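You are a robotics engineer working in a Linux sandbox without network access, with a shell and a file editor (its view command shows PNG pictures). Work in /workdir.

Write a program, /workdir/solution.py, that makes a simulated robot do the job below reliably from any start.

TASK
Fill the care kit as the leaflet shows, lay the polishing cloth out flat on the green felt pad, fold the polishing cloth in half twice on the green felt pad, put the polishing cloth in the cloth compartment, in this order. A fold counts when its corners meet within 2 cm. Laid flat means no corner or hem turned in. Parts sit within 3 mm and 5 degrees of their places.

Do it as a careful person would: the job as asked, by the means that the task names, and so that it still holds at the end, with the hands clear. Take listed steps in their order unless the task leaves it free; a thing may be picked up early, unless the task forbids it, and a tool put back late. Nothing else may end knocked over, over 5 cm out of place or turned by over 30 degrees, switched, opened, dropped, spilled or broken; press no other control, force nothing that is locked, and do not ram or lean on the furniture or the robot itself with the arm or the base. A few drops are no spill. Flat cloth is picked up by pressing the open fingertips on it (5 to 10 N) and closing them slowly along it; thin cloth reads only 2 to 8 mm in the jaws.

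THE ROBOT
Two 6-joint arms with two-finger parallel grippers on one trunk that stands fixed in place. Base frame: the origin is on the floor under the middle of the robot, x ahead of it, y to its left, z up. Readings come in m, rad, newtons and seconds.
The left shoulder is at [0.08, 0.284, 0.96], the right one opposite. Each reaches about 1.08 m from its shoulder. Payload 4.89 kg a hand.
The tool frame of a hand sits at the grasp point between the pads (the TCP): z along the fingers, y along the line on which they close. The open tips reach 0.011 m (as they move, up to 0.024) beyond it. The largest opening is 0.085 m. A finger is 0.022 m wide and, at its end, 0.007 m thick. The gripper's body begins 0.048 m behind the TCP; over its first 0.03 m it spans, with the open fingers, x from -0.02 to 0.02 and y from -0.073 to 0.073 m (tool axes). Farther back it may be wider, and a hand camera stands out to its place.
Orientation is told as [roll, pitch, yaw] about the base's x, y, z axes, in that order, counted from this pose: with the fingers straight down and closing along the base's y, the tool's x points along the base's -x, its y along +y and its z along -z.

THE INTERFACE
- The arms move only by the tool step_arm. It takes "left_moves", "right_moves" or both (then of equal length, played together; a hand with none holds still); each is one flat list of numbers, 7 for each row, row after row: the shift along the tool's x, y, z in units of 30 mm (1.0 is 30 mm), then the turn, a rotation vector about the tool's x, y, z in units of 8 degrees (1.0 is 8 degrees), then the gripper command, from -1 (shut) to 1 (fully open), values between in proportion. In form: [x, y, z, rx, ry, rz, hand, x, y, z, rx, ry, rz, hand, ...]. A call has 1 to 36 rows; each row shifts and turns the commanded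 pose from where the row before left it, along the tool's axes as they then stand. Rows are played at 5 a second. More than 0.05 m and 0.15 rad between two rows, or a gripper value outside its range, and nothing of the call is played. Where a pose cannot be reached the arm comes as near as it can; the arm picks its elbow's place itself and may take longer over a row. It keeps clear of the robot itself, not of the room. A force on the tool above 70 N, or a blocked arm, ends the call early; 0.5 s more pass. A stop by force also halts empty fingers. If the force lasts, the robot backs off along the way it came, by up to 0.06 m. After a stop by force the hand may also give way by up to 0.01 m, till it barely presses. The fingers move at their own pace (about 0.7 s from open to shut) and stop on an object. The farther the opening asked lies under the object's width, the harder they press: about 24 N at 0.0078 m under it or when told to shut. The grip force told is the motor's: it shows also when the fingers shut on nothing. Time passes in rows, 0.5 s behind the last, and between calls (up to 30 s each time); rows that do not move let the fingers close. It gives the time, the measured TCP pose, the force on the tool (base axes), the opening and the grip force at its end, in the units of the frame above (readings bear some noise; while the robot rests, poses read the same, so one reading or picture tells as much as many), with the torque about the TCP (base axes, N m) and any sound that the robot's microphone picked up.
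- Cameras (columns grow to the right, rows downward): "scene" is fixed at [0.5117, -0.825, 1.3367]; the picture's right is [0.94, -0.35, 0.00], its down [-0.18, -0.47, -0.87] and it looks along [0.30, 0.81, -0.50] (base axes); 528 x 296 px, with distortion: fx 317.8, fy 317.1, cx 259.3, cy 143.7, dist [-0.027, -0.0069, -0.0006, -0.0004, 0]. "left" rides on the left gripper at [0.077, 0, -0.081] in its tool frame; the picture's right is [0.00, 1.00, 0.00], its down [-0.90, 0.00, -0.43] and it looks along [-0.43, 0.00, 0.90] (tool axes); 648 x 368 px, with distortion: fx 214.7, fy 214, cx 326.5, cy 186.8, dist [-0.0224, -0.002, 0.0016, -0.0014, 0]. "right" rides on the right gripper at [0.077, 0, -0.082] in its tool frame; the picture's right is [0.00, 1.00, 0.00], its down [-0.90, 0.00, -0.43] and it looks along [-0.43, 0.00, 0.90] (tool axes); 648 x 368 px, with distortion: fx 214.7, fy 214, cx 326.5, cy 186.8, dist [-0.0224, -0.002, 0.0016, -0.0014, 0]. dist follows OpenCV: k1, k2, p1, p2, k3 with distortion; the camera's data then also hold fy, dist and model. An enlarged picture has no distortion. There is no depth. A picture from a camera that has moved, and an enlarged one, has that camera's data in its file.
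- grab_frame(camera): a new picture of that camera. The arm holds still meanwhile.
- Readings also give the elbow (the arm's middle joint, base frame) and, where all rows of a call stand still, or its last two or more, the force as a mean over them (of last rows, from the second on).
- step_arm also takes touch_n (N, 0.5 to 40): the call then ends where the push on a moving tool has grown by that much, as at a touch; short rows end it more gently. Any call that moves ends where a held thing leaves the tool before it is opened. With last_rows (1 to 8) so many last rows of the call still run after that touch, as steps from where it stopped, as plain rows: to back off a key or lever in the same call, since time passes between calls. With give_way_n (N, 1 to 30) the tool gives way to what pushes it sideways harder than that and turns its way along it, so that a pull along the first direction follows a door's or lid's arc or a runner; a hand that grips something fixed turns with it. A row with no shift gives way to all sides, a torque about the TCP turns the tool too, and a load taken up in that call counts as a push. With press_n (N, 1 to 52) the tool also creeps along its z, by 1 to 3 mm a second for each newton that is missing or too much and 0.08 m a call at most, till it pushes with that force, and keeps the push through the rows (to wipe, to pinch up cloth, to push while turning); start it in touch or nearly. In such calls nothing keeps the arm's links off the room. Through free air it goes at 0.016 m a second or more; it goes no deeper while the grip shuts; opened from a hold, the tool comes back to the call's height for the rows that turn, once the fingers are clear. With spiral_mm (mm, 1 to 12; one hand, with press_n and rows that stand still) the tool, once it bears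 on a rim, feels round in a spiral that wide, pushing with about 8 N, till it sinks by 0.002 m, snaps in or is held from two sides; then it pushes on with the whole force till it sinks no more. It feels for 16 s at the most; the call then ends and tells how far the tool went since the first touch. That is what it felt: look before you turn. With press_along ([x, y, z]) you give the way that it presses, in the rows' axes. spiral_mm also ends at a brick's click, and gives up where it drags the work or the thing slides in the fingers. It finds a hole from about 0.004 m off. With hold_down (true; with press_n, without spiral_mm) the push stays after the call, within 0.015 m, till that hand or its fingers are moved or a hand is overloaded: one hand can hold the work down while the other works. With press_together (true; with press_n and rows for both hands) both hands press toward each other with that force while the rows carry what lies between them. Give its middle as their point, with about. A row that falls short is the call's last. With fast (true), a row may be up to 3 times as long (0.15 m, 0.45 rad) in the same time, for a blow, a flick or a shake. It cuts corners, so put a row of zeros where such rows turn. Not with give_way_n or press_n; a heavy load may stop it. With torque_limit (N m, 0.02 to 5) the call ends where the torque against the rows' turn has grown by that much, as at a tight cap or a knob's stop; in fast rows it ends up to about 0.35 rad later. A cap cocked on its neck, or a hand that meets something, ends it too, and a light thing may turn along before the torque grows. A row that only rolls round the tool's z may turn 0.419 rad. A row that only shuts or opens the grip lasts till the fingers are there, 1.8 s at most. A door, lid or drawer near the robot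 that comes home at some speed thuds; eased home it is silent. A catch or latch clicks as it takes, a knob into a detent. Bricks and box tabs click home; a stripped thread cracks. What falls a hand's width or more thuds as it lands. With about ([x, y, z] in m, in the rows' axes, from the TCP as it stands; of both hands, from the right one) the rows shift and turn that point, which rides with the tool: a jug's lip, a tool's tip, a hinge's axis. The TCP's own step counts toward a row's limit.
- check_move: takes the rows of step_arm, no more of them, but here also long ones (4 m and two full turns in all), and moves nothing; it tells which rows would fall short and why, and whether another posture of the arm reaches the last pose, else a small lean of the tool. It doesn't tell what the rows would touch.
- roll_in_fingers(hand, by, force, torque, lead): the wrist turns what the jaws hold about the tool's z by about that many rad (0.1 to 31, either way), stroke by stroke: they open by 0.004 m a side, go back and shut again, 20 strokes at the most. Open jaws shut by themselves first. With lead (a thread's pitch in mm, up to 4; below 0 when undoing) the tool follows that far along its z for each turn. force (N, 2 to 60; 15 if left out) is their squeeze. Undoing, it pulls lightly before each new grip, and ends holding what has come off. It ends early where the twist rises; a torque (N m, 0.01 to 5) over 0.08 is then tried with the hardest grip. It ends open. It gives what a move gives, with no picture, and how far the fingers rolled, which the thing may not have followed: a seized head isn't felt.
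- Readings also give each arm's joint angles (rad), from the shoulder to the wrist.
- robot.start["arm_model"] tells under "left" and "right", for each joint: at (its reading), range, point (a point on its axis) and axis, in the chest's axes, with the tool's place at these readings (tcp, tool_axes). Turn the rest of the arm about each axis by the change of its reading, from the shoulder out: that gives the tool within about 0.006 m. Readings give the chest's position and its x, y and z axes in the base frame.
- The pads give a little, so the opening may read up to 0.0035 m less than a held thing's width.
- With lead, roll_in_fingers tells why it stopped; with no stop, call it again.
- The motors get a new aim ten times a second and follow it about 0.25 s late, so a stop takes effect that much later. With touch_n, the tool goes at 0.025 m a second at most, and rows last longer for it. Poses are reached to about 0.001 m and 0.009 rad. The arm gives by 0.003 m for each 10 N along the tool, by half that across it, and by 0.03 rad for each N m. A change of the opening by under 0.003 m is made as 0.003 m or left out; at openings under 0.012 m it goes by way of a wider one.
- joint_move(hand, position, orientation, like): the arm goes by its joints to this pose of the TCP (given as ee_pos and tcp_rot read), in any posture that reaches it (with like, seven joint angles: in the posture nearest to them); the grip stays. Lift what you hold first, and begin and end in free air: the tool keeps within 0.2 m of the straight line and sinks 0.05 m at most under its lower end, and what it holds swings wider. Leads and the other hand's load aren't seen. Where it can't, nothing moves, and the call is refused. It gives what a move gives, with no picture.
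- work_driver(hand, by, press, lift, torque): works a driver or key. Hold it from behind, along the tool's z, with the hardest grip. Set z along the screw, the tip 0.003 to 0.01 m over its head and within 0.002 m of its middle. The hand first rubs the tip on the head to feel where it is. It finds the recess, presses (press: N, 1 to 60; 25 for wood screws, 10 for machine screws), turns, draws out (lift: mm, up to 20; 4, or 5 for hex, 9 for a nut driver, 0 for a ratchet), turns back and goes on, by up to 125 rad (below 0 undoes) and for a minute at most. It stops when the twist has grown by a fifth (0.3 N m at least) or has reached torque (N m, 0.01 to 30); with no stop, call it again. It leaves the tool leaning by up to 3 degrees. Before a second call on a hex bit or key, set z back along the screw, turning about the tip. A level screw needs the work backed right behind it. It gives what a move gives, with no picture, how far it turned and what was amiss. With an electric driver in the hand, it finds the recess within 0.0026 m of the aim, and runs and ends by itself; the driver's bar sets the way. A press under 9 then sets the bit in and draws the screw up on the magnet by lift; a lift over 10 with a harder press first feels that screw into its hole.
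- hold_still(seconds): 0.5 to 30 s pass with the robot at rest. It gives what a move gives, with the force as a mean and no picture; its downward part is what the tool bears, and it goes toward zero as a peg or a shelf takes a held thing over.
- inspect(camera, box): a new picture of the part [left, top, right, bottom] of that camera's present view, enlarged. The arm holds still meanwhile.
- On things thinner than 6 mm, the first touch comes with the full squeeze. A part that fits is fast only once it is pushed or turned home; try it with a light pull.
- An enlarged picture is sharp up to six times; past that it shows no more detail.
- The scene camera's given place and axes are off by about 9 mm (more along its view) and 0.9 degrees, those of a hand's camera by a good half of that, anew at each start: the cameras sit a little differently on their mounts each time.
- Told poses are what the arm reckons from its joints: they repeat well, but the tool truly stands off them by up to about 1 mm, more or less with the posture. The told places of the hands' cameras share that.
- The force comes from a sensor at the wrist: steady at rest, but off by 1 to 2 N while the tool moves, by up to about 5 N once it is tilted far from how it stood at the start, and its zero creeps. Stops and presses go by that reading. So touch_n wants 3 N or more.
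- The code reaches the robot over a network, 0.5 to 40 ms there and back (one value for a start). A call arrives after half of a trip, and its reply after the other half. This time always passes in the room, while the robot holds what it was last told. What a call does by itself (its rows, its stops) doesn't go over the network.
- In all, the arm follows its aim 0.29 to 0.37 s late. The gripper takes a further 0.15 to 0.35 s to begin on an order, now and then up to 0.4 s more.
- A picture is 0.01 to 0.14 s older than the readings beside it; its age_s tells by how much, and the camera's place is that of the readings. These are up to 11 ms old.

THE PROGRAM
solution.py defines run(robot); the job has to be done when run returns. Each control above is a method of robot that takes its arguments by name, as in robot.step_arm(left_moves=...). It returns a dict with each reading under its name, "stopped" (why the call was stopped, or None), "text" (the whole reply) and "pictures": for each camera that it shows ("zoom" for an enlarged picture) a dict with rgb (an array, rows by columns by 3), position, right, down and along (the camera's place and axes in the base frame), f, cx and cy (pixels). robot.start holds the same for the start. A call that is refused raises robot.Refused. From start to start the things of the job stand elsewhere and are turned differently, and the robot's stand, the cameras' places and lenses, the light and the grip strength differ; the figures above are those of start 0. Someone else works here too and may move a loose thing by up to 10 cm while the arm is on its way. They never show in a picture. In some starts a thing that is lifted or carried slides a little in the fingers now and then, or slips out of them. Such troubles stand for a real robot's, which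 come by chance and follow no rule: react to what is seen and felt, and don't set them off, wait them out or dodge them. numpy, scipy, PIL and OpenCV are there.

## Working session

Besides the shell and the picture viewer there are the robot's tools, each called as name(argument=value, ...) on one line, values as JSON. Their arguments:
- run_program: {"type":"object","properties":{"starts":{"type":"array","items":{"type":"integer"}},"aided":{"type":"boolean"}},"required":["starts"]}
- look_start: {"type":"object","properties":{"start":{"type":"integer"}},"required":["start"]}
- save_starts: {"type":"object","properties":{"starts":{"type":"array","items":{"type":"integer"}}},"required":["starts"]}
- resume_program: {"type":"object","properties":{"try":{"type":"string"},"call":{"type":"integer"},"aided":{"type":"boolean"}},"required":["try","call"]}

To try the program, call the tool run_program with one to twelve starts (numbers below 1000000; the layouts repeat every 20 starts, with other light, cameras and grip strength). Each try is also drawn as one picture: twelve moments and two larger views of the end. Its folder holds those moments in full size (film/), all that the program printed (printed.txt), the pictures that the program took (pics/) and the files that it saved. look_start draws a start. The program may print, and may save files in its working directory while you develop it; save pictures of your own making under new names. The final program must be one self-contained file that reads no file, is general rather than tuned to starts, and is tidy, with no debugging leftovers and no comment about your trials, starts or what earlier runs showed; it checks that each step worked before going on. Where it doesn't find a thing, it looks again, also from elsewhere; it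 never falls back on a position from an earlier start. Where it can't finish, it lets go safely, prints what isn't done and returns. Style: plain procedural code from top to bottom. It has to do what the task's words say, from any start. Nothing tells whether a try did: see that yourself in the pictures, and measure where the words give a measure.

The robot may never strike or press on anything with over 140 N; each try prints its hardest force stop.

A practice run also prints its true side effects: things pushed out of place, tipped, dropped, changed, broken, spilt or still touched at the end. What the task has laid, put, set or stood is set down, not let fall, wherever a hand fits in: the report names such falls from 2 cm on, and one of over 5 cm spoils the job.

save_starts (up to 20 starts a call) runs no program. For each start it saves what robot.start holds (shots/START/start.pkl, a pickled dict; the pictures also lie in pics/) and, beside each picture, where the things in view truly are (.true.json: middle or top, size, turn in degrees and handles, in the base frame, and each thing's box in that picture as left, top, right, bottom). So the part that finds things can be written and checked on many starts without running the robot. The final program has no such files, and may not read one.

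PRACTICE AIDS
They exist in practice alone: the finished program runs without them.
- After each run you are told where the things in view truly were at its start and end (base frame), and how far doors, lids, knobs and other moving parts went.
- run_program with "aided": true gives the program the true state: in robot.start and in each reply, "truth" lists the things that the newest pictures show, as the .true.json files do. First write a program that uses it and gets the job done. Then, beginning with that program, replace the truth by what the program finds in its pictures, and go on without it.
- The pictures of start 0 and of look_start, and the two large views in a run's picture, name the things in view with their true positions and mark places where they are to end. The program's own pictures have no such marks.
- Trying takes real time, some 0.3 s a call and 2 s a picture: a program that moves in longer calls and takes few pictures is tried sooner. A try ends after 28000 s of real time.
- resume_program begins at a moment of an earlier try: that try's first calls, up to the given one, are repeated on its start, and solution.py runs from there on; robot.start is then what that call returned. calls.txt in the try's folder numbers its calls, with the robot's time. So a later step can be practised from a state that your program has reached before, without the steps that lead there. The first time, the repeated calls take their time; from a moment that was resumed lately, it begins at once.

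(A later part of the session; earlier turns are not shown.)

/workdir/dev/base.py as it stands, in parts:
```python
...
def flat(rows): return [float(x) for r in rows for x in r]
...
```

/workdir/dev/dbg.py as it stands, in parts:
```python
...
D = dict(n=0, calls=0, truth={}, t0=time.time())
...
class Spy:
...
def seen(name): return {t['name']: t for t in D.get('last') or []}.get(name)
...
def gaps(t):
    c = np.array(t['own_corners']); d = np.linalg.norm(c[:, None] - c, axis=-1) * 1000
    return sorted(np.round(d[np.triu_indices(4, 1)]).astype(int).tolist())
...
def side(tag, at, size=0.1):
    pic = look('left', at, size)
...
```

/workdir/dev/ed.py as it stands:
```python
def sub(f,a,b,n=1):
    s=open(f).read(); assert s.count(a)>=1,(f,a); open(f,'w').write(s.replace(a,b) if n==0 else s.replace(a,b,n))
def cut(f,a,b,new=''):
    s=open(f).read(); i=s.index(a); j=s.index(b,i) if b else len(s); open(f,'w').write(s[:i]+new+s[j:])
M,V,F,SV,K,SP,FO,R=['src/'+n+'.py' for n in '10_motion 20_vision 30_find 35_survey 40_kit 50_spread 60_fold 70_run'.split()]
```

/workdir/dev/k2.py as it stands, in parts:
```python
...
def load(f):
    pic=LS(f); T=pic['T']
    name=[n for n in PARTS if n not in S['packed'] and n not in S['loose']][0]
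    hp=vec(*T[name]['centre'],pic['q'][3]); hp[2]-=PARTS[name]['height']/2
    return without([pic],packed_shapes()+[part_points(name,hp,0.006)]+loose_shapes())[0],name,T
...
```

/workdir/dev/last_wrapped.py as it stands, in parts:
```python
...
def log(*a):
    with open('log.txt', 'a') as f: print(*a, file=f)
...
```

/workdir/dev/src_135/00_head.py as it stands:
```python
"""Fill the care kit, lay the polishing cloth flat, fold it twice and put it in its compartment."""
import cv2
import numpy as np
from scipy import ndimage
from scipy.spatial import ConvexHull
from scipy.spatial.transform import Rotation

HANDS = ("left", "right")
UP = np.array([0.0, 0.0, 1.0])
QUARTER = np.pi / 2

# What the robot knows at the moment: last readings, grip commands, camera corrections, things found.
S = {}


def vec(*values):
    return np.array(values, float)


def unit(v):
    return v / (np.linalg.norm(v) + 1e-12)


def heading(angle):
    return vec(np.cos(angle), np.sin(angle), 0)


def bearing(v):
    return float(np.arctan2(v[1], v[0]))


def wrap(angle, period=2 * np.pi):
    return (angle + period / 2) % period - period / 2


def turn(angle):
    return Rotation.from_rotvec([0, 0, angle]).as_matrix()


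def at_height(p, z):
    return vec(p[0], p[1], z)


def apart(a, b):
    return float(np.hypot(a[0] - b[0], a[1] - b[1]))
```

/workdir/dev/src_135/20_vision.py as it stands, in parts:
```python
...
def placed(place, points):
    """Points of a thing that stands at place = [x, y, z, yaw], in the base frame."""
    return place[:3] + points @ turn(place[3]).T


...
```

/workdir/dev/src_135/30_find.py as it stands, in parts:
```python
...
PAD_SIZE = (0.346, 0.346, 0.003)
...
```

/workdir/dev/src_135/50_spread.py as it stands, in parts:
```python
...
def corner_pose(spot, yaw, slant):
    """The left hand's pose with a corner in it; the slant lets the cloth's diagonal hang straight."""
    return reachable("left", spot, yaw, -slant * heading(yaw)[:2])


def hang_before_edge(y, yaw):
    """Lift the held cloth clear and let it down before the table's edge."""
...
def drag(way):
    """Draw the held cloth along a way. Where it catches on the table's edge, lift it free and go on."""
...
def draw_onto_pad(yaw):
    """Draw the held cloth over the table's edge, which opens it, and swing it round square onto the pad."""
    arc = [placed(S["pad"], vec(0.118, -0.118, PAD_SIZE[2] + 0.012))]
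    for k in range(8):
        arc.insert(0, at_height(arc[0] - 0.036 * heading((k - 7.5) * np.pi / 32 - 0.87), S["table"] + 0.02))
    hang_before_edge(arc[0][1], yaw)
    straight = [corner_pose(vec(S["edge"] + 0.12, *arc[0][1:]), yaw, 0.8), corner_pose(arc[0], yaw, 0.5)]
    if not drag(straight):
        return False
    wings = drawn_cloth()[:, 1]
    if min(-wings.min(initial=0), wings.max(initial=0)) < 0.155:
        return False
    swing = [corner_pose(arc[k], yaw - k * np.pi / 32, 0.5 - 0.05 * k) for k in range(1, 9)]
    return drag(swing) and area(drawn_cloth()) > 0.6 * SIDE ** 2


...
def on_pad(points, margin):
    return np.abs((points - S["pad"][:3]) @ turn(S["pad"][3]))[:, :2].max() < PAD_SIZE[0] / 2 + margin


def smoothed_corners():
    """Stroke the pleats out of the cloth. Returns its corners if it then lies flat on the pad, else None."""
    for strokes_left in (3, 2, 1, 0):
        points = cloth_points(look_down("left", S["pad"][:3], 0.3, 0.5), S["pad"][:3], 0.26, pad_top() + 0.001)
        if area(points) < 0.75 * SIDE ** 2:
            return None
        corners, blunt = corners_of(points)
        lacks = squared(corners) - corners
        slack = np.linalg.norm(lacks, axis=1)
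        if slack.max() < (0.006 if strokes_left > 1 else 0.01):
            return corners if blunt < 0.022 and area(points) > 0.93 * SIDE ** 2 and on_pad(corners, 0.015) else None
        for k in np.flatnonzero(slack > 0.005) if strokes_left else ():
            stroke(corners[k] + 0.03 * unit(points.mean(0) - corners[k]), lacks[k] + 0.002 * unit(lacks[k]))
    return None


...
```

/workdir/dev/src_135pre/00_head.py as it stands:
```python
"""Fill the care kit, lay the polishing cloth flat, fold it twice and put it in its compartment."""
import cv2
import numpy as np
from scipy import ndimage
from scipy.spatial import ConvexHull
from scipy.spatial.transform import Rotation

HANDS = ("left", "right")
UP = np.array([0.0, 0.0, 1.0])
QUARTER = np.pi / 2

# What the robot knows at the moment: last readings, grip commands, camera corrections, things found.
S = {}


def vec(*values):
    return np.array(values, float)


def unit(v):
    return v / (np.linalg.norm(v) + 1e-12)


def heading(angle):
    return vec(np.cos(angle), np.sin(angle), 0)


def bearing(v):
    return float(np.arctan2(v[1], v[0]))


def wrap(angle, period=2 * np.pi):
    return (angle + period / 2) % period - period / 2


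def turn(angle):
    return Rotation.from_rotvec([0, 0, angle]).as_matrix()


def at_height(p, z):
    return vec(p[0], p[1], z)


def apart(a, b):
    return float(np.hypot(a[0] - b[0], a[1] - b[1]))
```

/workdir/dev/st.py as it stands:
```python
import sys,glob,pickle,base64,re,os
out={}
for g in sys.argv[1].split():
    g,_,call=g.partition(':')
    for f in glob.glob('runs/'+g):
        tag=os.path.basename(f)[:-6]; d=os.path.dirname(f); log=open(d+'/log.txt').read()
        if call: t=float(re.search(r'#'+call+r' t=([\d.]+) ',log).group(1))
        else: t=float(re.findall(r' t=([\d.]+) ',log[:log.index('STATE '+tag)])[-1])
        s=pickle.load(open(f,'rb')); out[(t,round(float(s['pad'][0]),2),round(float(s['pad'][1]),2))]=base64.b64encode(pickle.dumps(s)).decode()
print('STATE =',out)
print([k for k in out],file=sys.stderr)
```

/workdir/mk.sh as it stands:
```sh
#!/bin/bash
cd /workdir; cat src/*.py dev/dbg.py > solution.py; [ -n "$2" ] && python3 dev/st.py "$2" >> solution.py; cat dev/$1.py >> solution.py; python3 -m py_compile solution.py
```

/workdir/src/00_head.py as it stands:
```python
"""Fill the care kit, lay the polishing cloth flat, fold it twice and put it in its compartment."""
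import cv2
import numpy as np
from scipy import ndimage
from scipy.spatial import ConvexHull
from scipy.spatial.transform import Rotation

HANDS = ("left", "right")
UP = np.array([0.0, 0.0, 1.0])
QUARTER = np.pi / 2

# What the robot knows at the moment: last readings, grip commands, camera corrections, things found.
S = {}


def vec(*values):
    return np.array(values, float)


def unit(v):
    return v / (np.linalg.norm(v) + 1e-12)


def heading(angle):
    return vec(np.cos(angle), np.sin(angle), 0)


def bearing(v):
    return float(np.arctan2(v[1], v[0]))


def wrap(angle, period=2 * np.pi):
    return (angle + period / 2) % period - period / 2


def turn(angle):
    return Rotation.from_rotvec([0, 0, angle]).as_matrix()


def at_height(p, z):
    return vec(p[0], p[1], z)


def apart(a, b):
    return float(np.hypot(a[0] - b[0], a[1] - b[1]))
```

View /workdir/runs/140_start505/film.png

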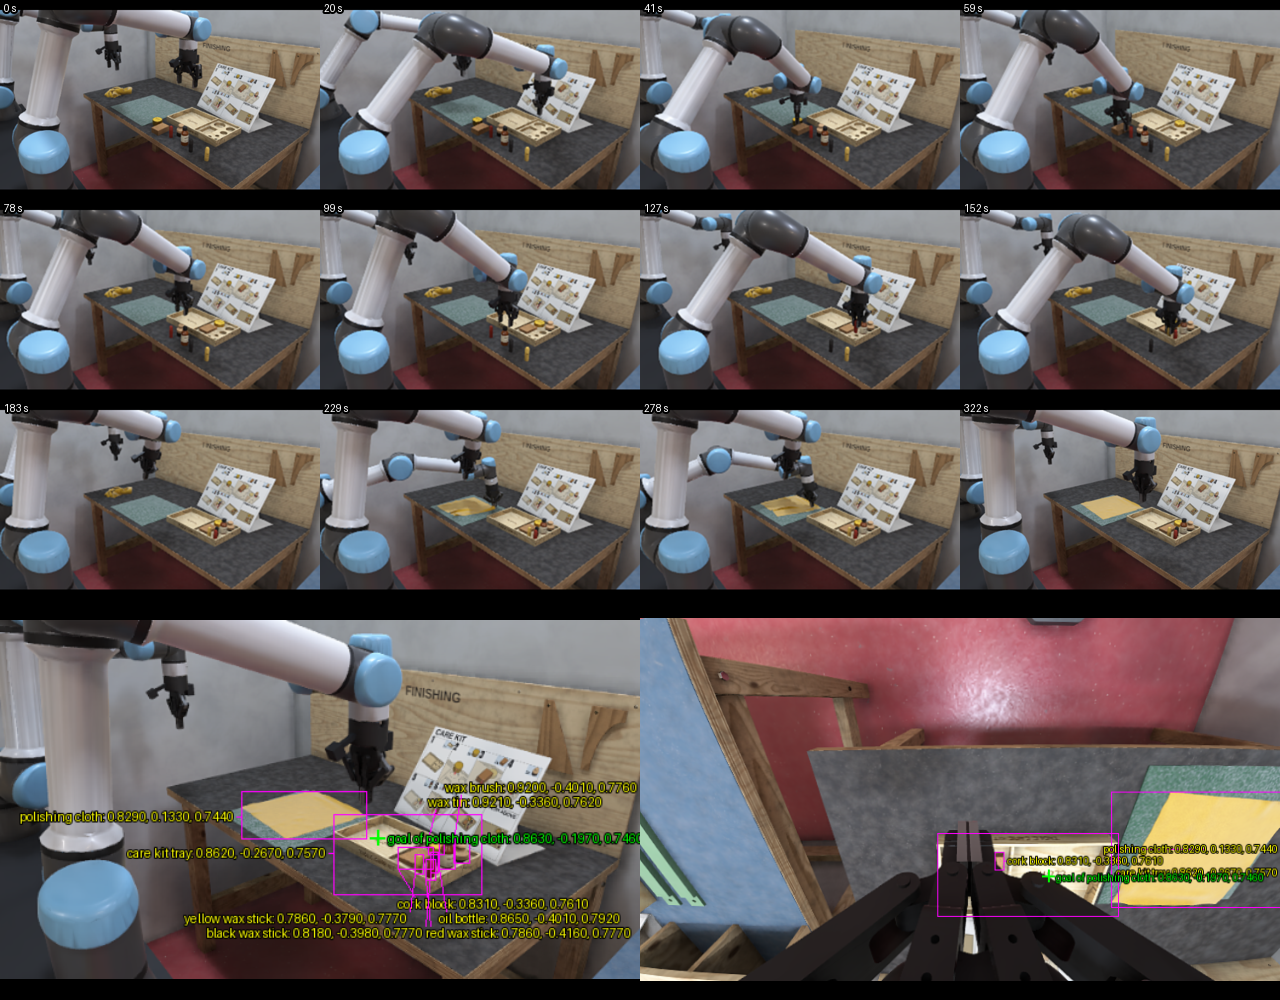

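```bash
cd /workdir && grep -n "PAD_SIZE\b" src/00_head.py src/30_find.py | head -3; python3 dev/mp.py 3 520 '140_start505/pics/1[6-9]*png' ; ls runs/140_start505/pics/1[6-9]*png; python3 - <<'E'
import glob,re
for d in sorted(glob.glob('runs/13[4-9]_start*')):
    try: L=open(d+'/log.txt').read().split('\n')
    except Exception: continue
    f=[l for l in L if l.startswith('   = flat')]
    if f: print(d[5:],f[-1][9:140])
E
```

```text
src/30_find.py:3:PAD_SIZE = (0.346, 0.346, 0.003)
src/30_find.py:61:    return [(mix(pic, -1, 1, 0), *block_outline(pic, place, PAD_SIZE), 0.08)]
src/30_find.py:84:        score, spot, yaw = best_match(plan, centre, cell, PAD_SIZE[:2], np.radians(range(-30, 31, 3)), 0.03)
runs/140_start505/pics/161_right.png
runs/140_start505/pics/165_right.png
runs/140_start505/pics/174_zoom.png
runs/140_start505/pics/187_zoom.png
runs/140_start505/pics/194_zoom.png
134_start443  True draws 1 strokes 3 ((0.748, 0.99), [290, 293, 294, 296, 412, 417])
134_start444  True draws 1 strokes 3 ((0.751, 0.99), [290, 293, 294, 294, 412, 416])
134_start445  True draws 2 strokes 3 ((0.75, 0.98), [293, 293, 294, 295, 415, 416])
134_start446  True draws 1 strokes 3 ((0.751, 0.99), [289, 293, 293, 296, 413, 415])
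134_start447  True draws 1 strokes 3 ((0.751, 0.99), [289, 293, 295, 296, 412, 417])
134_start448  True draws 1 strokes 3 ((0.751, 0.99), [289, 292, 293, 294, 411, 415])
134_start449  True draws 1 strokes 4 ((0.756, 0.98), [288, 292, 292, 293, 412, 412])
134_start450  True draws 1 strokes 3 ((0.751, 0.98), [290, 292, 295, 296, 413, 416])
134_start451  True draws 1 strokes 3 ((0.751, 0.99), [290, 294, 294, 295, 413, 417])
134_start452  True draws 1 strokes 3 ((0.752, 0.99), [291, 292, 296, 296, 413, 417])
134_start453  True draws 1 strokes 3 ((0.752, 0.99), [289, 293, 294, 297, 414, 415])
134_start454  True draws 1 strokes 3 ((0.753, 0.99), [291, 293, 294, 295, 414, 416])
136_start467  True draws 1 strokes 4 ((0.754, 0.99), [290, 291, 293, 296, 411, 415])
136_start468  True draws 1 strokes 3 ((0.753, 0.98), [289, 293, 293, 294, 412, 415])
136_start469  True draws 1 strokes 3 ((0.755, 0.98), [288, 288, 294, 294, 409, 414])
136_start470  True draws 1 strokes 3 ((0.753, 0.99), [289, 293, 294, 296, 413, 416])
136_start471  True draws 1 strokes 3 ((0.752, 0.99), [290, 293, 294, 294, 413, 415])
136_start472  True draws 1 strokes 3 ((0.751, 0.99), [291, 292, 295, 296, 414, 416])
136_start473  True draws 1 strokes 3 ((0.753, 0.98), [290, 293, 294, 295, 415, 415])
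136_start474  True draws 1 strokes 4 ((0.752, 0.99), [292, 292, 292, 293, 413, 414])
136_start475  True draws 1 strokes 3 ((0.755, 0.98), [289, 294, 295, 295, 413, 416])
136_start476  True draws 1 strokes 3 ((0.756, 0.97), [287, 289, 293, 294, 408, 415])
136_start477  True draws 1 strokes 3 ((0.752, 0.99), [291, 293, 293, 295, 415, 415])
136_start478  True draws 1 strokes 3 ((0.751, 0.98), [290, 295, 295, 296, 415, 416])
137_start479  True draws 1 strokes 3 ((0.754, 0.98), [289, 292, 294, 295, 412, 416])
137_start480  True draws 1 strokes 3 ((0.753, 1.0), [290, 294, 294, 294, 413, 416])
137_start481  True draws 1 strokes 5 ((0.752, 0.98), [286, 293, 294, 294, 412, 414])
137_start482  True draws 1 strokes 3 ((0.753, 0.98), [288, 292, 294, 294, 412, 415])
137_start483  True draws 1 strokes 3 ((0.751, 0.99), [289, 294, 295, 296, 413, 418])
137_start484  True draws 1 strokes 3 ((0.753, 0.98), [289, 293, 294, 294, 413, 414])
137_start485  True draws 2 strokes 3 ((0.751, 0.98), [293, 294, 294, 296, 416, 417])
137_start486  True draws 1 strokes 3 ((0.752, 0.99), [289, 290, 295, 297, 412, 416])
137_start487  True draws 1 strokes 3 ((0.752, 0.98), [290, 293, 294, 295, 413, 416])
137_start488  True draws 1 strokes 3 ((0.753, 0.98), [289, 293, 293, 294, 413, 415])
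137_start489  True draws 1 strokes 3 ((0.754, 0.98), [287, 291, 293, 293, 410, 414])
137_start490  True draws 1 strokes 3 ((0.752, 0.99), [290, 293, 294, 295, 414, 415])
138_start479  True draws 1 strokes 3 ((0.753, 0.98), [290, 290, 295, 296, 412, 416])
138_start480  True draws 1 strokes 3 ((0.758, 0.98), [287, 289, 294, 295, 408, 415])
138_start481  True draws 1 strokes 3 ((0.753, 0.98), [288, 293, 293, 296, 413, 414])
138_start482  True draws 1 strokes 3 ((0.753, 0.98), [288, 292, 294, 294, 411, 414])
138_start483  True draws 1 strokes 3 ((0.751, 0.98), [290, 295, 295, 295, 415, 416])
138_start484  True draws 1 strokes 3 ((0.751, 0.99), [289, 294, 294, 294, 412, 416])
138_start485  False draws 1 strokes 9 ((0.779, 0.93), [219, 257, 290, 290, 320, 412])
138_start486  True draws 1 strokes 3 ((0.751, 0.99), [290, 293, 294, 296, 414, 416])
138_start487  True draws 1 strokes 3 ((0.753, 0.98), [288, 290, 295, 297, 410, 417])
138_start488  True draws 1 strokes 3 ((0.753, 0.98), [288, 293, 293, 294, 410, 415])
138_start489  True draws 1 strokes 3 ((0.754, 0.99), [287, 292, 294, 295, 413, 414])
138_start490  True draws 1 strokes 3 ((0.751, 0.99), [291, 295, 295, 296, 415, 416])
139_start491  True draws 1 strokes 3 ((0.752, 0.98), [288, 293, 294, 295, 411, 416])
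139_start492  True draws 1 strokes 3 ((0.751, 1.0), [291, 295, 295, 295, 415, 416])
139_start493  True draws 1 strokes 3 ((0.753, 0.98), [289, 293, 294, 296, 414, 415])
139_start494  True draws 1 strokes 3 ((0.752, 0.98), [291, 293, 293, 294, 412, 417])
139_start495  True draws 1 strokes 3 ((0.753, 0.98), [289, 293, 294, 295, 413, 416])
139_start496  True draws 1 strokes 3 ((0.753, 0.98), [289, 291, 294, 294, 411, 415])
139_start497  True draws 1 strokes 3 ((0.752, 0.99), [290, 292, 294, 294, 413, 415])
139_start498  True draws 1 strokes 3 ((0.751, 0.98), [291, 293, 294, 295, 413, 416])
139_start499  True draws 1 strokes 3 ((0.754, 0.98), [290, 291, 294, 297, 413, 415])
139_start500  True draws 1 strokes 3 ((0.752, 0.98), [291, 293, 295, 295, 414, 415])
139_start501  True draws 1 strokes 3 ((0.751, 0.99), [289, 292, 294, 296, 413, 414])
139_start502  True draws 1 strokes 3 ((0.754, 0.98), [286, 293, 293, 293, 410, 414])Traceback (most recent call last):
  File "/workdir/dev/mp.py", line 9, in <module>
    cv2.imwrite('v/a.png',np.vstack([np.hstack(ims[i:i+cols]) for i in range(0,len(ims),cols)]))
                          ~~~~~~~~~^^^^^^^^^^^^^^^^^^^^^^^^^^^^^^^^^^^^^^^^^^^^^^^^^^^^^^^^^^^^
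    return _nx.concatenate(arrs, 0, dtype=dtype, casting=casting)
           ~~~~~~~~~~~~~~~^^^^^^^^^^^^^^^^^^^^^^^^^^^^^^^^^^^^^^^
ValueError: need at least one array to concatenate
```

View /workdir/v/a.png

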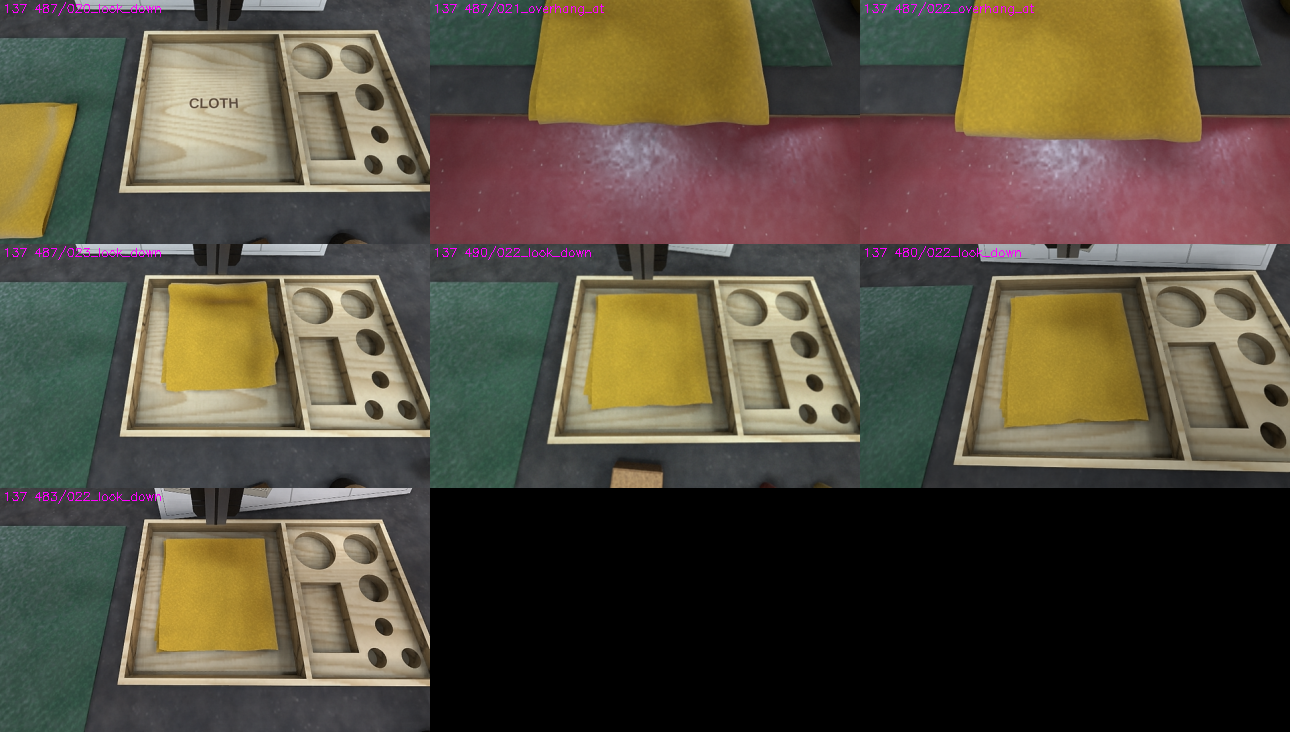

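```bash
cd /workdir && python3 - <<'E'
import cv2,glob,numpy as np
fs=sorted(glob.glob('runs/140_start505/pics/1[5-9]*png'))[-6:]
ims=[cv2.resize(cv2.imread(f),(520,300)) for f in fs]
for im,f in zip(ims,fs): cv2.putText(im,f[-13:],(5,15),0,0.5,(255,0,255),1)
cv2.imwrite('v/a.png',np.vstack([np.hstack(ims[:3]),np.hstack(ims[3:])]))
E
cat runs/136_start467/log.txt | grep -n "flat\|stroke" | cut -c1-160 | head -24; python3 - <<'E'
import pickle,glob,numpy as np
for d in sorted(glob.glob('/workdir/runs/13[4679]_start*')):
    try:
        L=open(d+'/log.txt').read().split('\n'); st=pickle.load(open(d+'/flat.state','rb'))
    except Exception: continue
    import re
    p=[l for l in L if '/pinch ' in l and 'q=[' in l][:2]
    q=[eval(re.search(r'q=(\[.*?\])',l).group(1)) for l in p]
    print(d[-12:],np.round((np.mean(q,0)[:2]-st['pad'][:2])*1000),round(q[0][3],2),end=' | ')
E
```

```text
177:#134 t=236.7 lay_corner_down/stroke l q=[0.9024, 0.0567, 0.7571, -0.0038, 0.0939, -0.0392] F=[0.5, -0.4, -0.1] w=0.0  
178:#135 t=238.2 lay_corner_down/stroke l q=[0.9028, 0.0566, 0.7449, -0.0038, 0.0939, -0.0392] F=[-0.3, -0.7, 1.8] w=0.0 stopped in row 5 (left hand): the force
179:#136 t=239.7 lay_corner_down/stroke l q=[0.9123, 0.0473, 0.7449, -0.0037, 0.0939, -0.0362] F=[-1.3, 0.7, 4.8] w=0.0  
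180:#137 t=241.1 lay_corner_down/stroke l q=[0.9138, 0.0454, 0.8414, 0.0033, 0.1263, -0.0573] F=[0.4, -0.3, -0.6] w=0.0  
185:#140 t=245.7 smoothed_corners/stroke l q=[0.9294, 0.2636, 0.7561, 0.003, -0.002, -0.002] F=[-0.1, 0.0, -0.3] w=0.0  
186:#141 t=247.3 smoothed_corners/stroke l q=[0.9295, 0.2634, 0.7443, -0.006, -0.0, -0.002] F=[-0.4, -0.2, 2.2] w=0.0 stopped in row 6 (left hand): the force on
187:#142 t=248.9 smoothed_corners/stroke l q=[0.9405, 0.2785, 0.7442, -0.007, -0.0, -0.004] F=[-0.4, -2.3, 3.5] w=0.0  
188:#143 t=250.4 smoothed_corners/stroke l q=[0.941, 0.2805, 0.8407, 0.003, 0.002, 0.005] F=[0.4, -0.2, -0.6] w=0.0  
189:#144 t=253.3 smoothed_corners/stroke l q=[0.6933, 0.3649, 1.0195, 0.002, -0.003, -0.001] F=[0.3, -0.1, -0.2] w=0.0  
190:#145 t=255.7 smoothed_corners/stroke r q=[0.6774, 0.0609, 0.756, 0.002, 0.002, -0.003] F=[0.5, -0.4, 0.3] w=0.0  
191:#146 t=257.3 smoothed_corners/stroke r q=[0.6774, 0.0611, 0.7456, 0.002, 0.002, -0.003] F=[0.4, 0.2, 1.0] w=0.0 stopped in row 5 (right hand): the force on 
192:#147 t=258.9 smoothed_corners/stroke r q=[0.6739, 0.0408, 0.7453, 0.002, 0.004, 0.0] F=[1.3, 1.9, 3.8] w=0.0  
193:#148 t=260.4 smoothed_corners/stroke r q=[0.6742, 0.0378, 0.8425, 0.002, -0.005, 0.003] F=[0.9, 0.2, -0.8] w=0.0  
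194:#149 t=262.0 stroke/watch_pad r q=[0.6122, -0.0546, 1.0187, -0.0046, 0.0037, 0.349] F=[0.9, -0.2, -1.1] w=0.0  
199:#152 t=268.1 smoothed_corners/stroke l q=[0.9236, 0.0328, 0.7572, -0.0016, 0.167, -0.0785] F=[0.2, -0.8, -0.2] w=0.0  
200:#153 t=269.6 smoothed_corners/stroke l q=[0.9225, 0.0336, 0.7458, -0.0016, 0.167, -0.0785] F=[0.2, -0.8, 1.4] w=0.0 stopped in row 5 (left hand): the force 
201:#154 t=270.9 smoothed_corners/stroke l q=[0.9261, 0.0244, 0.7457, -0.0013, 0.1671, -0.0745] F=[0.1, 1.1, 3.2] w=0.0  
202:#155 t=272.3 smoothed_corners/stroke l q=[0.926, 0.0213, 0.8425, -0.0018, 0.1931, -0.0902] F=[0.1, -0.8, -0.7] w=0.0  
207:STATE flat 157
208:   = flat True draws 1 strokes 4 ((0.754, 0.99), [290, 291, 293, 296, 411, 415])
134_start443 [ 5. -7.] -0.05 | 134_start444 [ 5. -8.] -0.05 | 134_start445 [21.  6.] 0.01 | 134_start446 [ 0. -9.] -0.06 | 134_start447 [  3. -10.] -0.05 | 134_start448 [ 4. -5.] -0.06 | 134_start449 [  2. -11.] 0.0 | 134_start450 [ 8. -8.] -0.04 | 134_start451 [ 11. -12.] -0.07 | 134_start452 [ 3. -5.] -0.07 | 134_start453 [ 3. -5.] -0.07 | 134_start454 [ 6. -7.] -0.08 | 136_start467 [ 13. -13.] -0.05 | 136_start468 [ 5. -8.] -0.08 | 136_start469 [ 4. -5.] -0.03 | 136_start470 [ 6. -7.] -0.04 | 136_start471 [ 5. -9.] -0.05 | 136_start472 [ 1. -5.] -0.07 | 136_start473 [ 5. -7.] -0.09 | 136_start474 [ 4. -7.] -0.09 | 136_start475 [ 8. -6.] -0.07 | 136_start476 [  9. -12.] -0.02 | 136_start477 [ 7. -6.] -0.08 | 136_start478 [ 13. -17.] -0.07 | 137_start479 [ 6. -5.] -0.04 | 137_start480 [ 4. -9.] -0.05 | 137_start481 [14. -7.] -0.11 | 137_start482 [ 6. -3.] -0.02 | 137_start483 [ 7. -6.] -0.1 | 137_start484 [ 5. -8.] -0.07 | 137_start485 [11. 11.] 0.02 | 137_start486 [ 8. -4.] -0.05 | 137_start487 [ 5. -6.] -0.07 | 137_start488 [ 6. -4.]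 -0.09 | 137_start489 [ 3. -8.] -0.04 | 137_start490 [ 3. -5.] -0.08 | 139_start491 [11. -7.] -0.07 | 139_start492 [ 17. -13.] -0.08 | 139_start493 [ 7. -8.] -0.08 | 139_start494 [ 6. -7.] -0.08 | 139_start495 [ 9. -3.] -0.02 | 139_start496 [ 7. -2.] -0.04 | 139_start497 [ 5. -5.] -0.08 | 139_start498 [ 3. -6.] -0.07 | 139_start499 [ 8. -5.] -0.05 | 139_start500 [10. -5.] -0.07 | 139_start501 [ 6. -9.] -0.08 | 139_start502 [ 5. -7.] -0.03 | 
```

View /workdir/v/a.png

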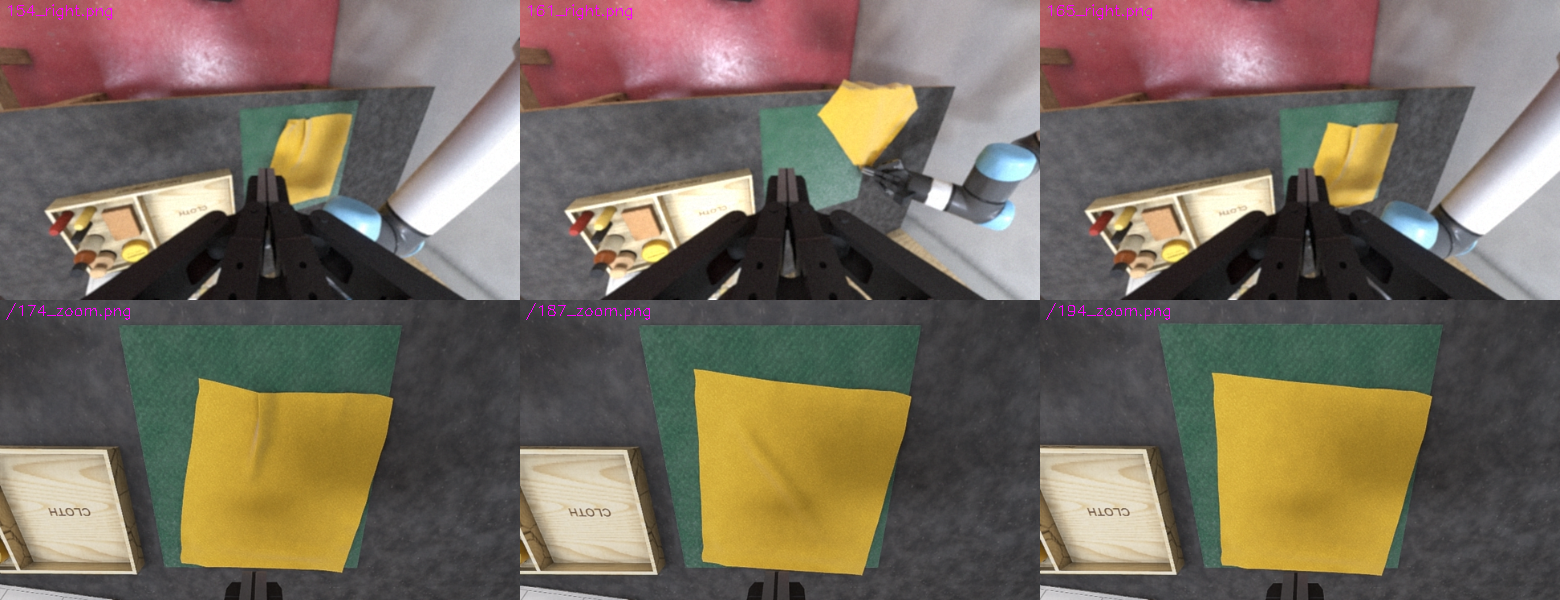

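```bash
cd /workdir && python3 - <<'E'
exec(open('dev/ed.py').read())
sub(SP,'''    """Draw the held cloth over the table's edge, which opens it, and swing it round square onto the pad."""
    arc = [placed(S["pad"], vec(0.118, -0.118, PAD_SIZE[2] + 0.012))]
''','''    """Draw the held cloth over the table's edge, which opens it, and swing it round square onto the pad.

    The cloth trails a little to the side that the hand faces, so the hand keeps to the other side.
    """
    arc = [placed(S["pad"], vec(0.112, -0.127, PAD_SIZE[2] + 0.012)) - 0.011 * heading(yaw - QUARTER / 2)]
''')
sub(SP,'on_pad(corners, 0.015)','on_pad(corners, 0.025)')
E
cat > dev/r_two.py <<'E'
fill_kit = lambda: None
_draw = draw_onto_pad
def draw_onto_pad(yaw):
    D['draws'] = D.get('draws', 0) + 1
    if D['draws'] == 1:
        hang_before_edge(S['pad'][1] + 0.1, yaw)
        drag([corner_pose(vec(S['edge'] + 0.1, S['pad'][1] + 0.1, S['table'] + 0.02), yaw, 0.8)])
        return False
    ok = _draw(yaw); print('draw', D['draws'], ok); return ok
_sm = smoothed_corners
def smoothed_corners():
    o = _sm(); t = seen('polishing cloth')
    if t:
        c = np.array(t['own_corners'])[:, :2] - S['pad'][:2]
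        print('flat', o is not None, 'centre', np.round(c.mean(0) * 1000), 'off pad', round(np.abs(c).max() * 1000 - 173), t['lies_open'], gaps(t))
    raise SystemExit
_run = run
def run(robot):
    try: _run(Spy(robot))
    except SystemExit: pass
E
./mk.sh r_two
```

```text
(no output)
```

run_program(starts=[515,516,518,519,520,521,525,529], aided=true)

```text
start 515: the program ran to its end; ended at 128 s after 57 calls; force stops 0; side effects: none; picture: runs/141_start515/film.png
truly, at the start (base frame, m): cork block middle [0.685, -0.12, 0.755], turned -87.0 degrees; wax tin middle [0.633, -0.261, 0.756], turned -30.0 degrees; wax brush middle [0.682, -0.557, 0.77], turned 113.0 degrees; oil bottle middle [0.696, -0.445, 0.786], turned 168.0 degrees; yellow wax stick middle [0.629, -0.41, 0.771], turned -110.0 degrees; red wax stick middle [0.714, -0.305, 0.771], turned 64.0 degrees; black wax stick middle [0.717, -0.364, 0.771], turned -68.0 degrees; polishing cloth middle [0.865, 0.424, 0.757], its own corners [[0.783, 0.492, 0.742], [0.759, 0.416, 0.75], [0.956, 0.38, 0.741], [0.958, 0.495, 0.741]], 29% lying open; green felt pad top [0.795, 0.115, 0.743], turned -90.0 degrees; cloth compartment top [0.862, -0.2, 0.746], turned -90.0 degrees
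truly, at the end (base frame, m): cork block middle [0.685, -0.12, 0.755], turned -87.0 degrees; wax tin middle [0.633, -0.261, 0.756], turned -30.0 degrees; wax brush middle [0.682, -0.557, 0.77], turned 113.0 degrees; oil bottle middle [0.696, -0.445, 0.786], turned 168.0 degrees; yellow wax stick middle [0.629, -0.41, 0.771], turned -110.0 degrees; red wax stick middle [0.714, -0.305, 0.771], turned 64.0 degrees; black wax stick middle [0.717, -0.364, 0.771], turned -68.0 degrees; polishing cloth middle [0.807, 0.119, 0.744], its own corners [[0.646, -0.014, 0.744], [0.938, -0.041, 0.745], [0.969, 0.25, 0.744], [0.676, 0.28, 0.744]], 100% lying open; green felt pad top [0.795, 0.115, 0.743], turned -90.0 degrees; cloth compartment top [0.862, -0.2, 0.746], turned -90.0 degrees; care kit tray middle [0.862, -0.27, 0.757], turned -90.0 degrees
draw 2 True
flat True centre [14.  3.] off pad 3 1.0 [293, 293, 295, 296, 414, 417]

start 516: the program ran to its end; ended at 130 s after 57 calls; force stops 0; side effects: none; picture: runs/141_start516/film.png
truly, at the start (base frame, m): cork block middle [0.695, -0.23, 0.755], turned -97.0 degrees; wax tin middle [0.709, -0.096, 0.756], turned -87.0 degrees; wax brush middle [0.7, -0.333, 0.77], turned 81.0 degrees; oil bottle middle [0.651, -0.428, 0.786], turned 133.0 degrees; yellow wax stick middle [0.61, -0.147, 0.771], turned -110.0 degrees; red wax stick middle [0.636, -0.313, 0.771], turned 164.0 degrees; black wax stick middle [0.688, -0.171, 0.771], turned 1.0 degrees; polishing cloth middle [0.785, 0.488, 0.756], its own corners [[0.712, 0.532, 0.748], [0.69, 0.456, 0.749], [0.881, 0.455, 0.741], [0.826, 0.576, 0.744]], 31% lying open; green felt pad top [0.795, 0.115, 0.743], turned -90.0 degrees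; cloth compartment top [0.862, -0.2, 0.746], turned -90.0 degrees
truly, at the end (base frame, m): cork block middle [0.695, -0.23, 0.755], turned -97.0 degrees; wax tin middle [0.709, -0.096, 0.756], turned -87.0 degrees; wax brush middle [0.7, -0.333, 0.77], turned 81.0 degrees; oil bottle middle [0.651, -0.428, 0.786], turned 133.0 degrees; yellow wax stick middle [0.61, -0.147, 0.771], turned -110.0 degrees; red wax stick middle [0.636, -0.313, 0.771], turned 164.0 degrees; black wax stick middle [0.688, -0.171, 0.771], turned 1.0 degrees; polishing cloth middle [0.809, 0.119, 0.744], its own corners [[0.651, -0.018, 0.744], [0.943, -0.038, 0.746], [0.968, 0.253, 0.744], [0.675, 0.277, 0.744]], 99% lying open; green felt pad top [0.795, 0.115, 0.743], turned -90.0 degrees; cloth compartment top [0.862, -0.2, 0.746], turned -90.0 degrees; care kit tray middle [0.862, -0.27, 0.757], turned -90.0 degrees
draw 2 True
flat True centre [14.  2.] off pad 0 0.99 [292, 293, 294, 296, 414, 417]

start 518: the program ran to its end; ended at 164 s after 76 calls; force stops 0; side effects: none; picture: runs/141_start518/film.png
truly, at the start (base frame, m): cork block middle [0.702, -0.263, 0.755], turned -163.0 degrees; wax tin middle [0.687, -0.129, 0.756], turned 29.0 degrees; wax brush middle [0.638, -0.415, 0.77], turned -61.0 degrees; oil bottle middle [0.71, -0.354, 0.786], turned -90.0 degrees; yellow wax stick middle [0.76, -0.484, 0.771], turned -54.0 degrees; red wax stick middle [0.637, -0.269, 0.771], turned 52.0 degrees; black wax stick middle [0.757, -0.537, 0.771], turned 143.0 degrees; polishing cloth middle [0.854, 0.445, 0.755], its own corners [[0.746, 0.434, 0.741], [0.779, 0.367, 0.75], [0.933, 0.49, 0.741], [0.857, 0.543, 0.741]], 28% lying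 open; green felt pad top [0.795, 0.115, 0.743], turned -90.0 degrees; cloth compartment top [0.862, -0.2, 0.746], turned -90.0 degrees; care kit tray middle [0.862, -0.27, 0.757], turned -90.0 degrees
truly, at the end (base frame, m): cork block middle [0.702, -0.263, 0.755], turned -163.0 degrees; wax tin middle [0.687, -0.129, 0.756], turned 29.0 degrees; wax brush middle [0.638, -0.415, 0.77], turned -61.0 degrees; oil bottle middle [0.71, -0.354, 0.786], turned -90.0 degrees; yellow wax stick middle [0.76, -0.484, 0.771], turned -54.0 degrees; red wax stick middle [0.637, -0.269, 0.771], turned 52.0 degrees; black wax stick middle [0.757, -0.537, 0.771], turned 143.0 degrees; polishing cloth middle [0.829, 0.09, 0.744], its own corners [[0.669, -0.044, 0.744], [0.961, -0.068, 0.744], [0.988, 0.225, 0.741], [0.696, 0.247, 0.744]], 99% lying open; green felt pad top [0.795, 0.115, 0.743], turned -90.0 degrees; cloth compartment top [0.862, -0.2, 0.746], turned -90.0 degrees; care kit tray middle [0.862, -0.27, 0.757], turned -90.0 degrees
draw 2 True
flat True centre [ 34. -26.] off pad 20 0.99 [292, 293, 293, 294, 412, 417]

start 519: the program ran to its end; ended at 130 s after 58 calls; force stops 0; side effects: none; picture: runs/141_start519/film.png
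truly, at the start (base frame, m): cork block middle [0.748, -0.152, 0.755], turned -114.0 degrees; wax tin middle [0.676, -0.061, 0.756], turned -94.0 degrees; wax brush middle [0.672, -0.253, 0.77], turned 28.0 degrees; oil bottle middle [0.756, -0.291, 0.786], turned 53.0 degrees; yellow wax stick middle [0.814, -0.483, 0.771], turned 130.0 degrees; red wax stick middle [0.735, -0.043, 0.771], turned 24.0 degrees; black wax stick middle [0.811, -0.436, 0.771], turned -11.0 degrees; polishing cloth middle [0.932, 0.45, 0.757], its own corners [[0.825, 0.445, 0.742], [0.858, 0.377, 0.748], [1.022, 0.483, 0.741], [0.915, 0.553, 0.741]], 28% lying open; green felt pad top [0.845, 0.165, 0.743], turned -90.0 degrees; cloth compartment top [0.912, -0.15, 0.746], turned -90.0 degrees; care kit tray middle [0.912, -0.22, 0.757], turned -90.0 degrees
truly, at the end (base frame, m): cork block middle [0.748, -0.152, 0.755], turned -114.0 degrees; wax tin middle [0.676, -0.061, 0.756], turned -94.0 degrees; wax brush middle [0.672, -0.253, 0.77], turned 28.0 degrees; oil bottle middle [0.756, -0.291, 0.786], turned 53.0 degrees; yellow wax stick middle [0.814, -0.483, 0.771], turned 130.0 degrees; red wax stick middle [0.735, -0.043, 0.771], turned 24.0 degrees; black wax stick middle [0.811, -0.436, 0.771], turned -11.0 degrees; polishing cloth middle [0.86, 0.166, 0.744], its own corners [[0.703, 0.028, 0.744], [0.996, 0.009, 0.746], [1.017, 0.3, 0.744], [0.724, 0.323, 0.744]], 99% lying open; green felt pad top [0.845, 0.165, 0.743], turned -90.0 degrees; cloth compartment top [0.912, -0.15, 0.746], turned -90.0 degrees; care kit tray middle [0.912, -0.22, 0.757], turned -90.0 degrees
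draw 2 True
flat True centre [16.  2.] off pad 0 0.99 [292, 294, 294, 296, 415, 415]

start 520: the program ran to its end; ended at 129 s after 58 calls; force stops 0; side effects: none; picture: runs/141_start520/film.png
truly, at the start (base frame, m): cork block middle [0.742, -0.123, 0.755], turned 178.0 degrees; wax tin middle [0.687, -0.008, 0.756], turned -85.0 degrees; wax brush middle [0.757, -0.22, 0.77], turned -63.0 degrees; oil bottle middle [0.757, -0.307, 0.786], turned -105.0 degrees; yellow wax stick middle [0.7, -0.277, 0.771], turned -88.0 degrees; red wax stick middle [0.686, -0.15, 0.771], turned 168.0 degrees; black wax stick middle [0.776, -0.425, 0.771], turned 149.0 degrees; polishing cloth middle [0.948, 0.533, 0.757], its own corners [[0.846, 0.575, 0.741], [0.845, 0.498, 0.75], [1.034, 0.529, 0.741], [0.968, 0.628, 0.742]], 30% lying open; green felt pad top [0.845, 0.215, 0.743], turned -90.0 degrees; cloth compartment top [0.912, -0.1, 0.746], turned -90.0 degrees
truly, at the end (base frame, m): cork block middle [0.742, -0.123, 0.755], turned 178.0 degrees; wax tin middle [0.687, -0.008, 0.756], turned -85.0 degrees; wax brush middle [0.757, -0.22, 0.77], turned -63.0 degrees; oil bottle middle [0.757, -0.307, 0.786], turned -105.0 degrees; yellow wax stick middle [0.7, -0.277, 0.771], turned -88.0 degrees; red wax stick middle [0.686, -0.15, 0.771], turned 168.0 degrees; black wax stick middle [0.776, -0.425, 0.771], turned 149.0 degrees; polishing cloth middle [0.86, 0.218, 0.744], its own corners [[0.702, 0.081, 0.744], [0.994, 0.061, 0.745], [1.019, 0.351, 0.744], [0.726, 0.376, 0.744]], 99% lying open; green felt pad top [0.845, 0.215, 0.743], turned -90.0 degrees; cloth compartment top [0.912, -0.1, 0.746], turned -90.0 degrees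; care kit tray middle [0.912, -0.17, 0.757], turned -90.0 degrees
draw 2 True
flat True centre [15.  2.] off pad 1 0.99 [291, 293, 294, 296, 414, 416]

start 521: the program ran to its end; ended at 162 s after 79 calls; force stops 0; side effects: none; picture: runs/141_start521/film.png
truly, at the start (base frame, m): cork block middle [0.743, -0.076, 0.755], turned -88.0 degrees; wax tin middle [0.747, -0.001, 0.756], turned 93.0 degrees; wax brush middle [0.668, -0.162, 0.77], turned -174.0 degrees; oil bottle middle [0.734, -0.317, 0.786], turned 154.0 degrees; yellow wax stick middle [0.839, -0.391, 0.771], turned 150.0 degrees; red wax stick middle [0.675, -0.275, 0.771], turned -86.0 degrees; black wax stick middle [0.673, -0.094, 0.771], turned -63.0 degrees; polishing cloth middle [0.89, 0.503, 0.758], its own corners [[0.814, 0.563, 0.756], [0.79, 0.495, 0.749], [0.984, 0.458, 0.741], [0.955, 0.592, 0.741]], 27% lying open; green felt pad top [0.845, 0.215, 0.743], turned -90.0 degrees; cloth compartment top [0.912, -0.1, 0.746], turned -90.0 degrees; care kit tray middle [0.912, -0.17, 0.757], turned -90.0 degrees
truly, at the end (base frame, m): cork block middle [0.743, -0.076, 0.755], turned -88.0 degrees; wax tin middle [0.747, -0.001, 0.756], turned 93.0 degrees; wax brush middle [0.668, -0.162, 0.77], turned -174.0 degrees; oil bottle middle [0.734, -0.317, 0.786], turned 154.0 degrees; yellow wax stick middle [0.839, -0.391, 0.771], turned 150.0 degrees; red wax stick middle [0.675, -0.275, 0.771], turned -86.0 degrees; black wax stick middle [0.673, -0.094, 0.771], turned -63.0 degrees; polishing cloth middle [0.893, 0.238, 0.745], its own corners [[0.707, 0.145, 0.744], [0.988, 0.06, 0.745], [1.027, 0.343, 0.741], [0.806, 0.421, 0.741]], 91%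 lying open; green felt pad top [0.845, 0.215, 0.743], turned -90.0 degrees; cloth compartment top [0.912, -0.1, 0.746], turned -90.0 degrees; care kit tray middle [0.912, -0.17, 0.757], turned -90.0 degrees
draw 2 True
flat False centre [38. 27.] off pad 33 0.91 [234, 286, 293, 294, 376, 404]

start 525: the program ran to its end; ended at 129 s after 57 calls; force stops 0; side effects: none; picture: runs/141_start525/film.png
truly, at the start (base frame, m): cork block middle [0.66, -0.166, 0.755], turned 94.0 degrees; wax tin middle [0.7, -0.092, 0.756], turned -87.0 degrees; wax brush middle [0.716, -0.259, 0.77], turned -115.0 degrees; oil bottle middle [0.668, -0.332, 0.786], turned 10.0 degrees; yellow wax stick middle [0.65, -0.481, 0.771], turned 3.0 degrees; red wax stick middle [0.663, -0.244, 0.771], turned 84.0 degrees; black wax stick middle [0.647, -0.393, 0.771], turned 97.0 degrees; polishing cloth middle [0.795, 0.476, 0.756], its own corners [[0.686, 0.485, 0.741], [0.709, 0.412, 0.75], [0.871, 0.496, 0.741], [0.841, 0.581, 0.741]], 29% lying open; green felt pad top [0.795, 0.115, 0.743], turned -90.0 degrees; cloth compartment top [0.862, -0.2, 0.746], turned -90.0 degrees; care kit tray middle [0.862, -0.27, 0.757], turned -90.0 degrees
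truly, at the end (base frame, m): cork block middle [0.66, -0.166, 0.755], turned 94.0 degrees; wax tin middle [0.7, -0.092, 0.756], turned -87.0 degrees; wax brush middle [0.716, -0.259, 0.77], turned -115.0 degrees; oil bottle middle [0.668, -0.332, 0.786], turned 10.0 degrees; yellow wax stick middle [0.65, -0.481, 0.771], turned 3.0 degrees; red wax stick middle [0.663, -0.244, 0.771], turned 84.0 degrees; black wax stick middle [0.647, -0.393, 0.771], turned 97.0 degrees; polishing cloth middle [0.808, 0.118, 0.744], its own corners [[0.649, -0.017, 0.744], [0.94, -0.039, 0.744], [0.968, 0.25, 0.744], [0.675, 0.277, 0.744]], 99% lying open; green felt pad top [0.795, 0.115, 0.743], turned -90.0 degrees; cloth compartment top [0.862, -0.2, 0.746], turned -90.0 degrees; care kit tray middle [0.862, -0.27, 0.757], turned -90.0 degrees
draw 2 True
flat True centre [13.  2.] off pad 0 0.99 [290, 292, 294, 295, 412, 416]

start 529: the program ran to its end; ended at 130 s after 57 calls; force stops 0; side effects: none; picture: runs/141_start529/film.png
truly, at the start (base frame, m): cork block middle [0.683, -0.308, 0.755], turned -81.0 degrees; wax tin middle [0.653, -0.19, 0.756], turned -100.0 degrees; wax brush middle [0.663, -0.402, 0.77], turned 107.0 degrees; oil bottle middle [0.723, -0.177, 0.786], turned -174.0 degrees; yellow wax stick middle [0.704, -0.62, 0.771], turned 46.0 degrees; red wax stick middle [0.72, -0.23, 0.771], turned -95.0 degrees; black wax stick middle [0.698, -0.546, 0.771], turned -170.0 degrees; polishing cloth middle [0.758, 0.36, 0.756], its own corners [[0.654, 0.396, 0.743], [0.664, 0.324, 0.751], [0.854, 0.337, 0.741], [0.802, 0.465, 0.741]], 30% lying open; green felt pad top [0.795, 0.065, 0.743], turned -90.0 degrees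; cloth compartment top [0.862, -0.25, 0.746], turned -90.0 degrees; care kit tray middle [0.862, -0.32, 0.757], turned -90.0 degrees
truly, at the end (base frame, m): cork block middle [0.683, -0.308, 0.755], turned -81.0 degrees; wax tin middle [0.653, -0.19, 0.756], turned -100.0 degrees; wax brush middle [0.663, -0.402, 0.77], turned 107.0 degrees; oil bottle middle [0.723, -0.177, 0.786], turned -174.0 degrees; yellow wax stick middle [0.704, -0.62, 0.771], turned 46.0 degrees; red wax stick middle [0.72, -0.23, 0.771], turned -95.0 degrees; black wax stick middle [0.698, -0.546, 0.771], turned -170.0 degrees; polishing cloth middle [0.809, 0.066, 0.744], its own corners [[0.653, -0.072, 0.744], [0.942, -0.087, 0.76], [0.968, 0.201, 0.744], [0.673, 0.223, 0.744]], 99% lying open; green felt pad top [0.795, 0.065, 0.743], turned -90.0 degrees; cloth compartment top [0.862, -0.25, 0.746], turned -90.0 degrees; care kit tray middle [0.862, -0.32, 0.757], turned -90.0 degrees
draw 2 True
flat True centre [14.  1.] off pad 0 0.99 [290, 290, 296, 296, 411, 417]
```

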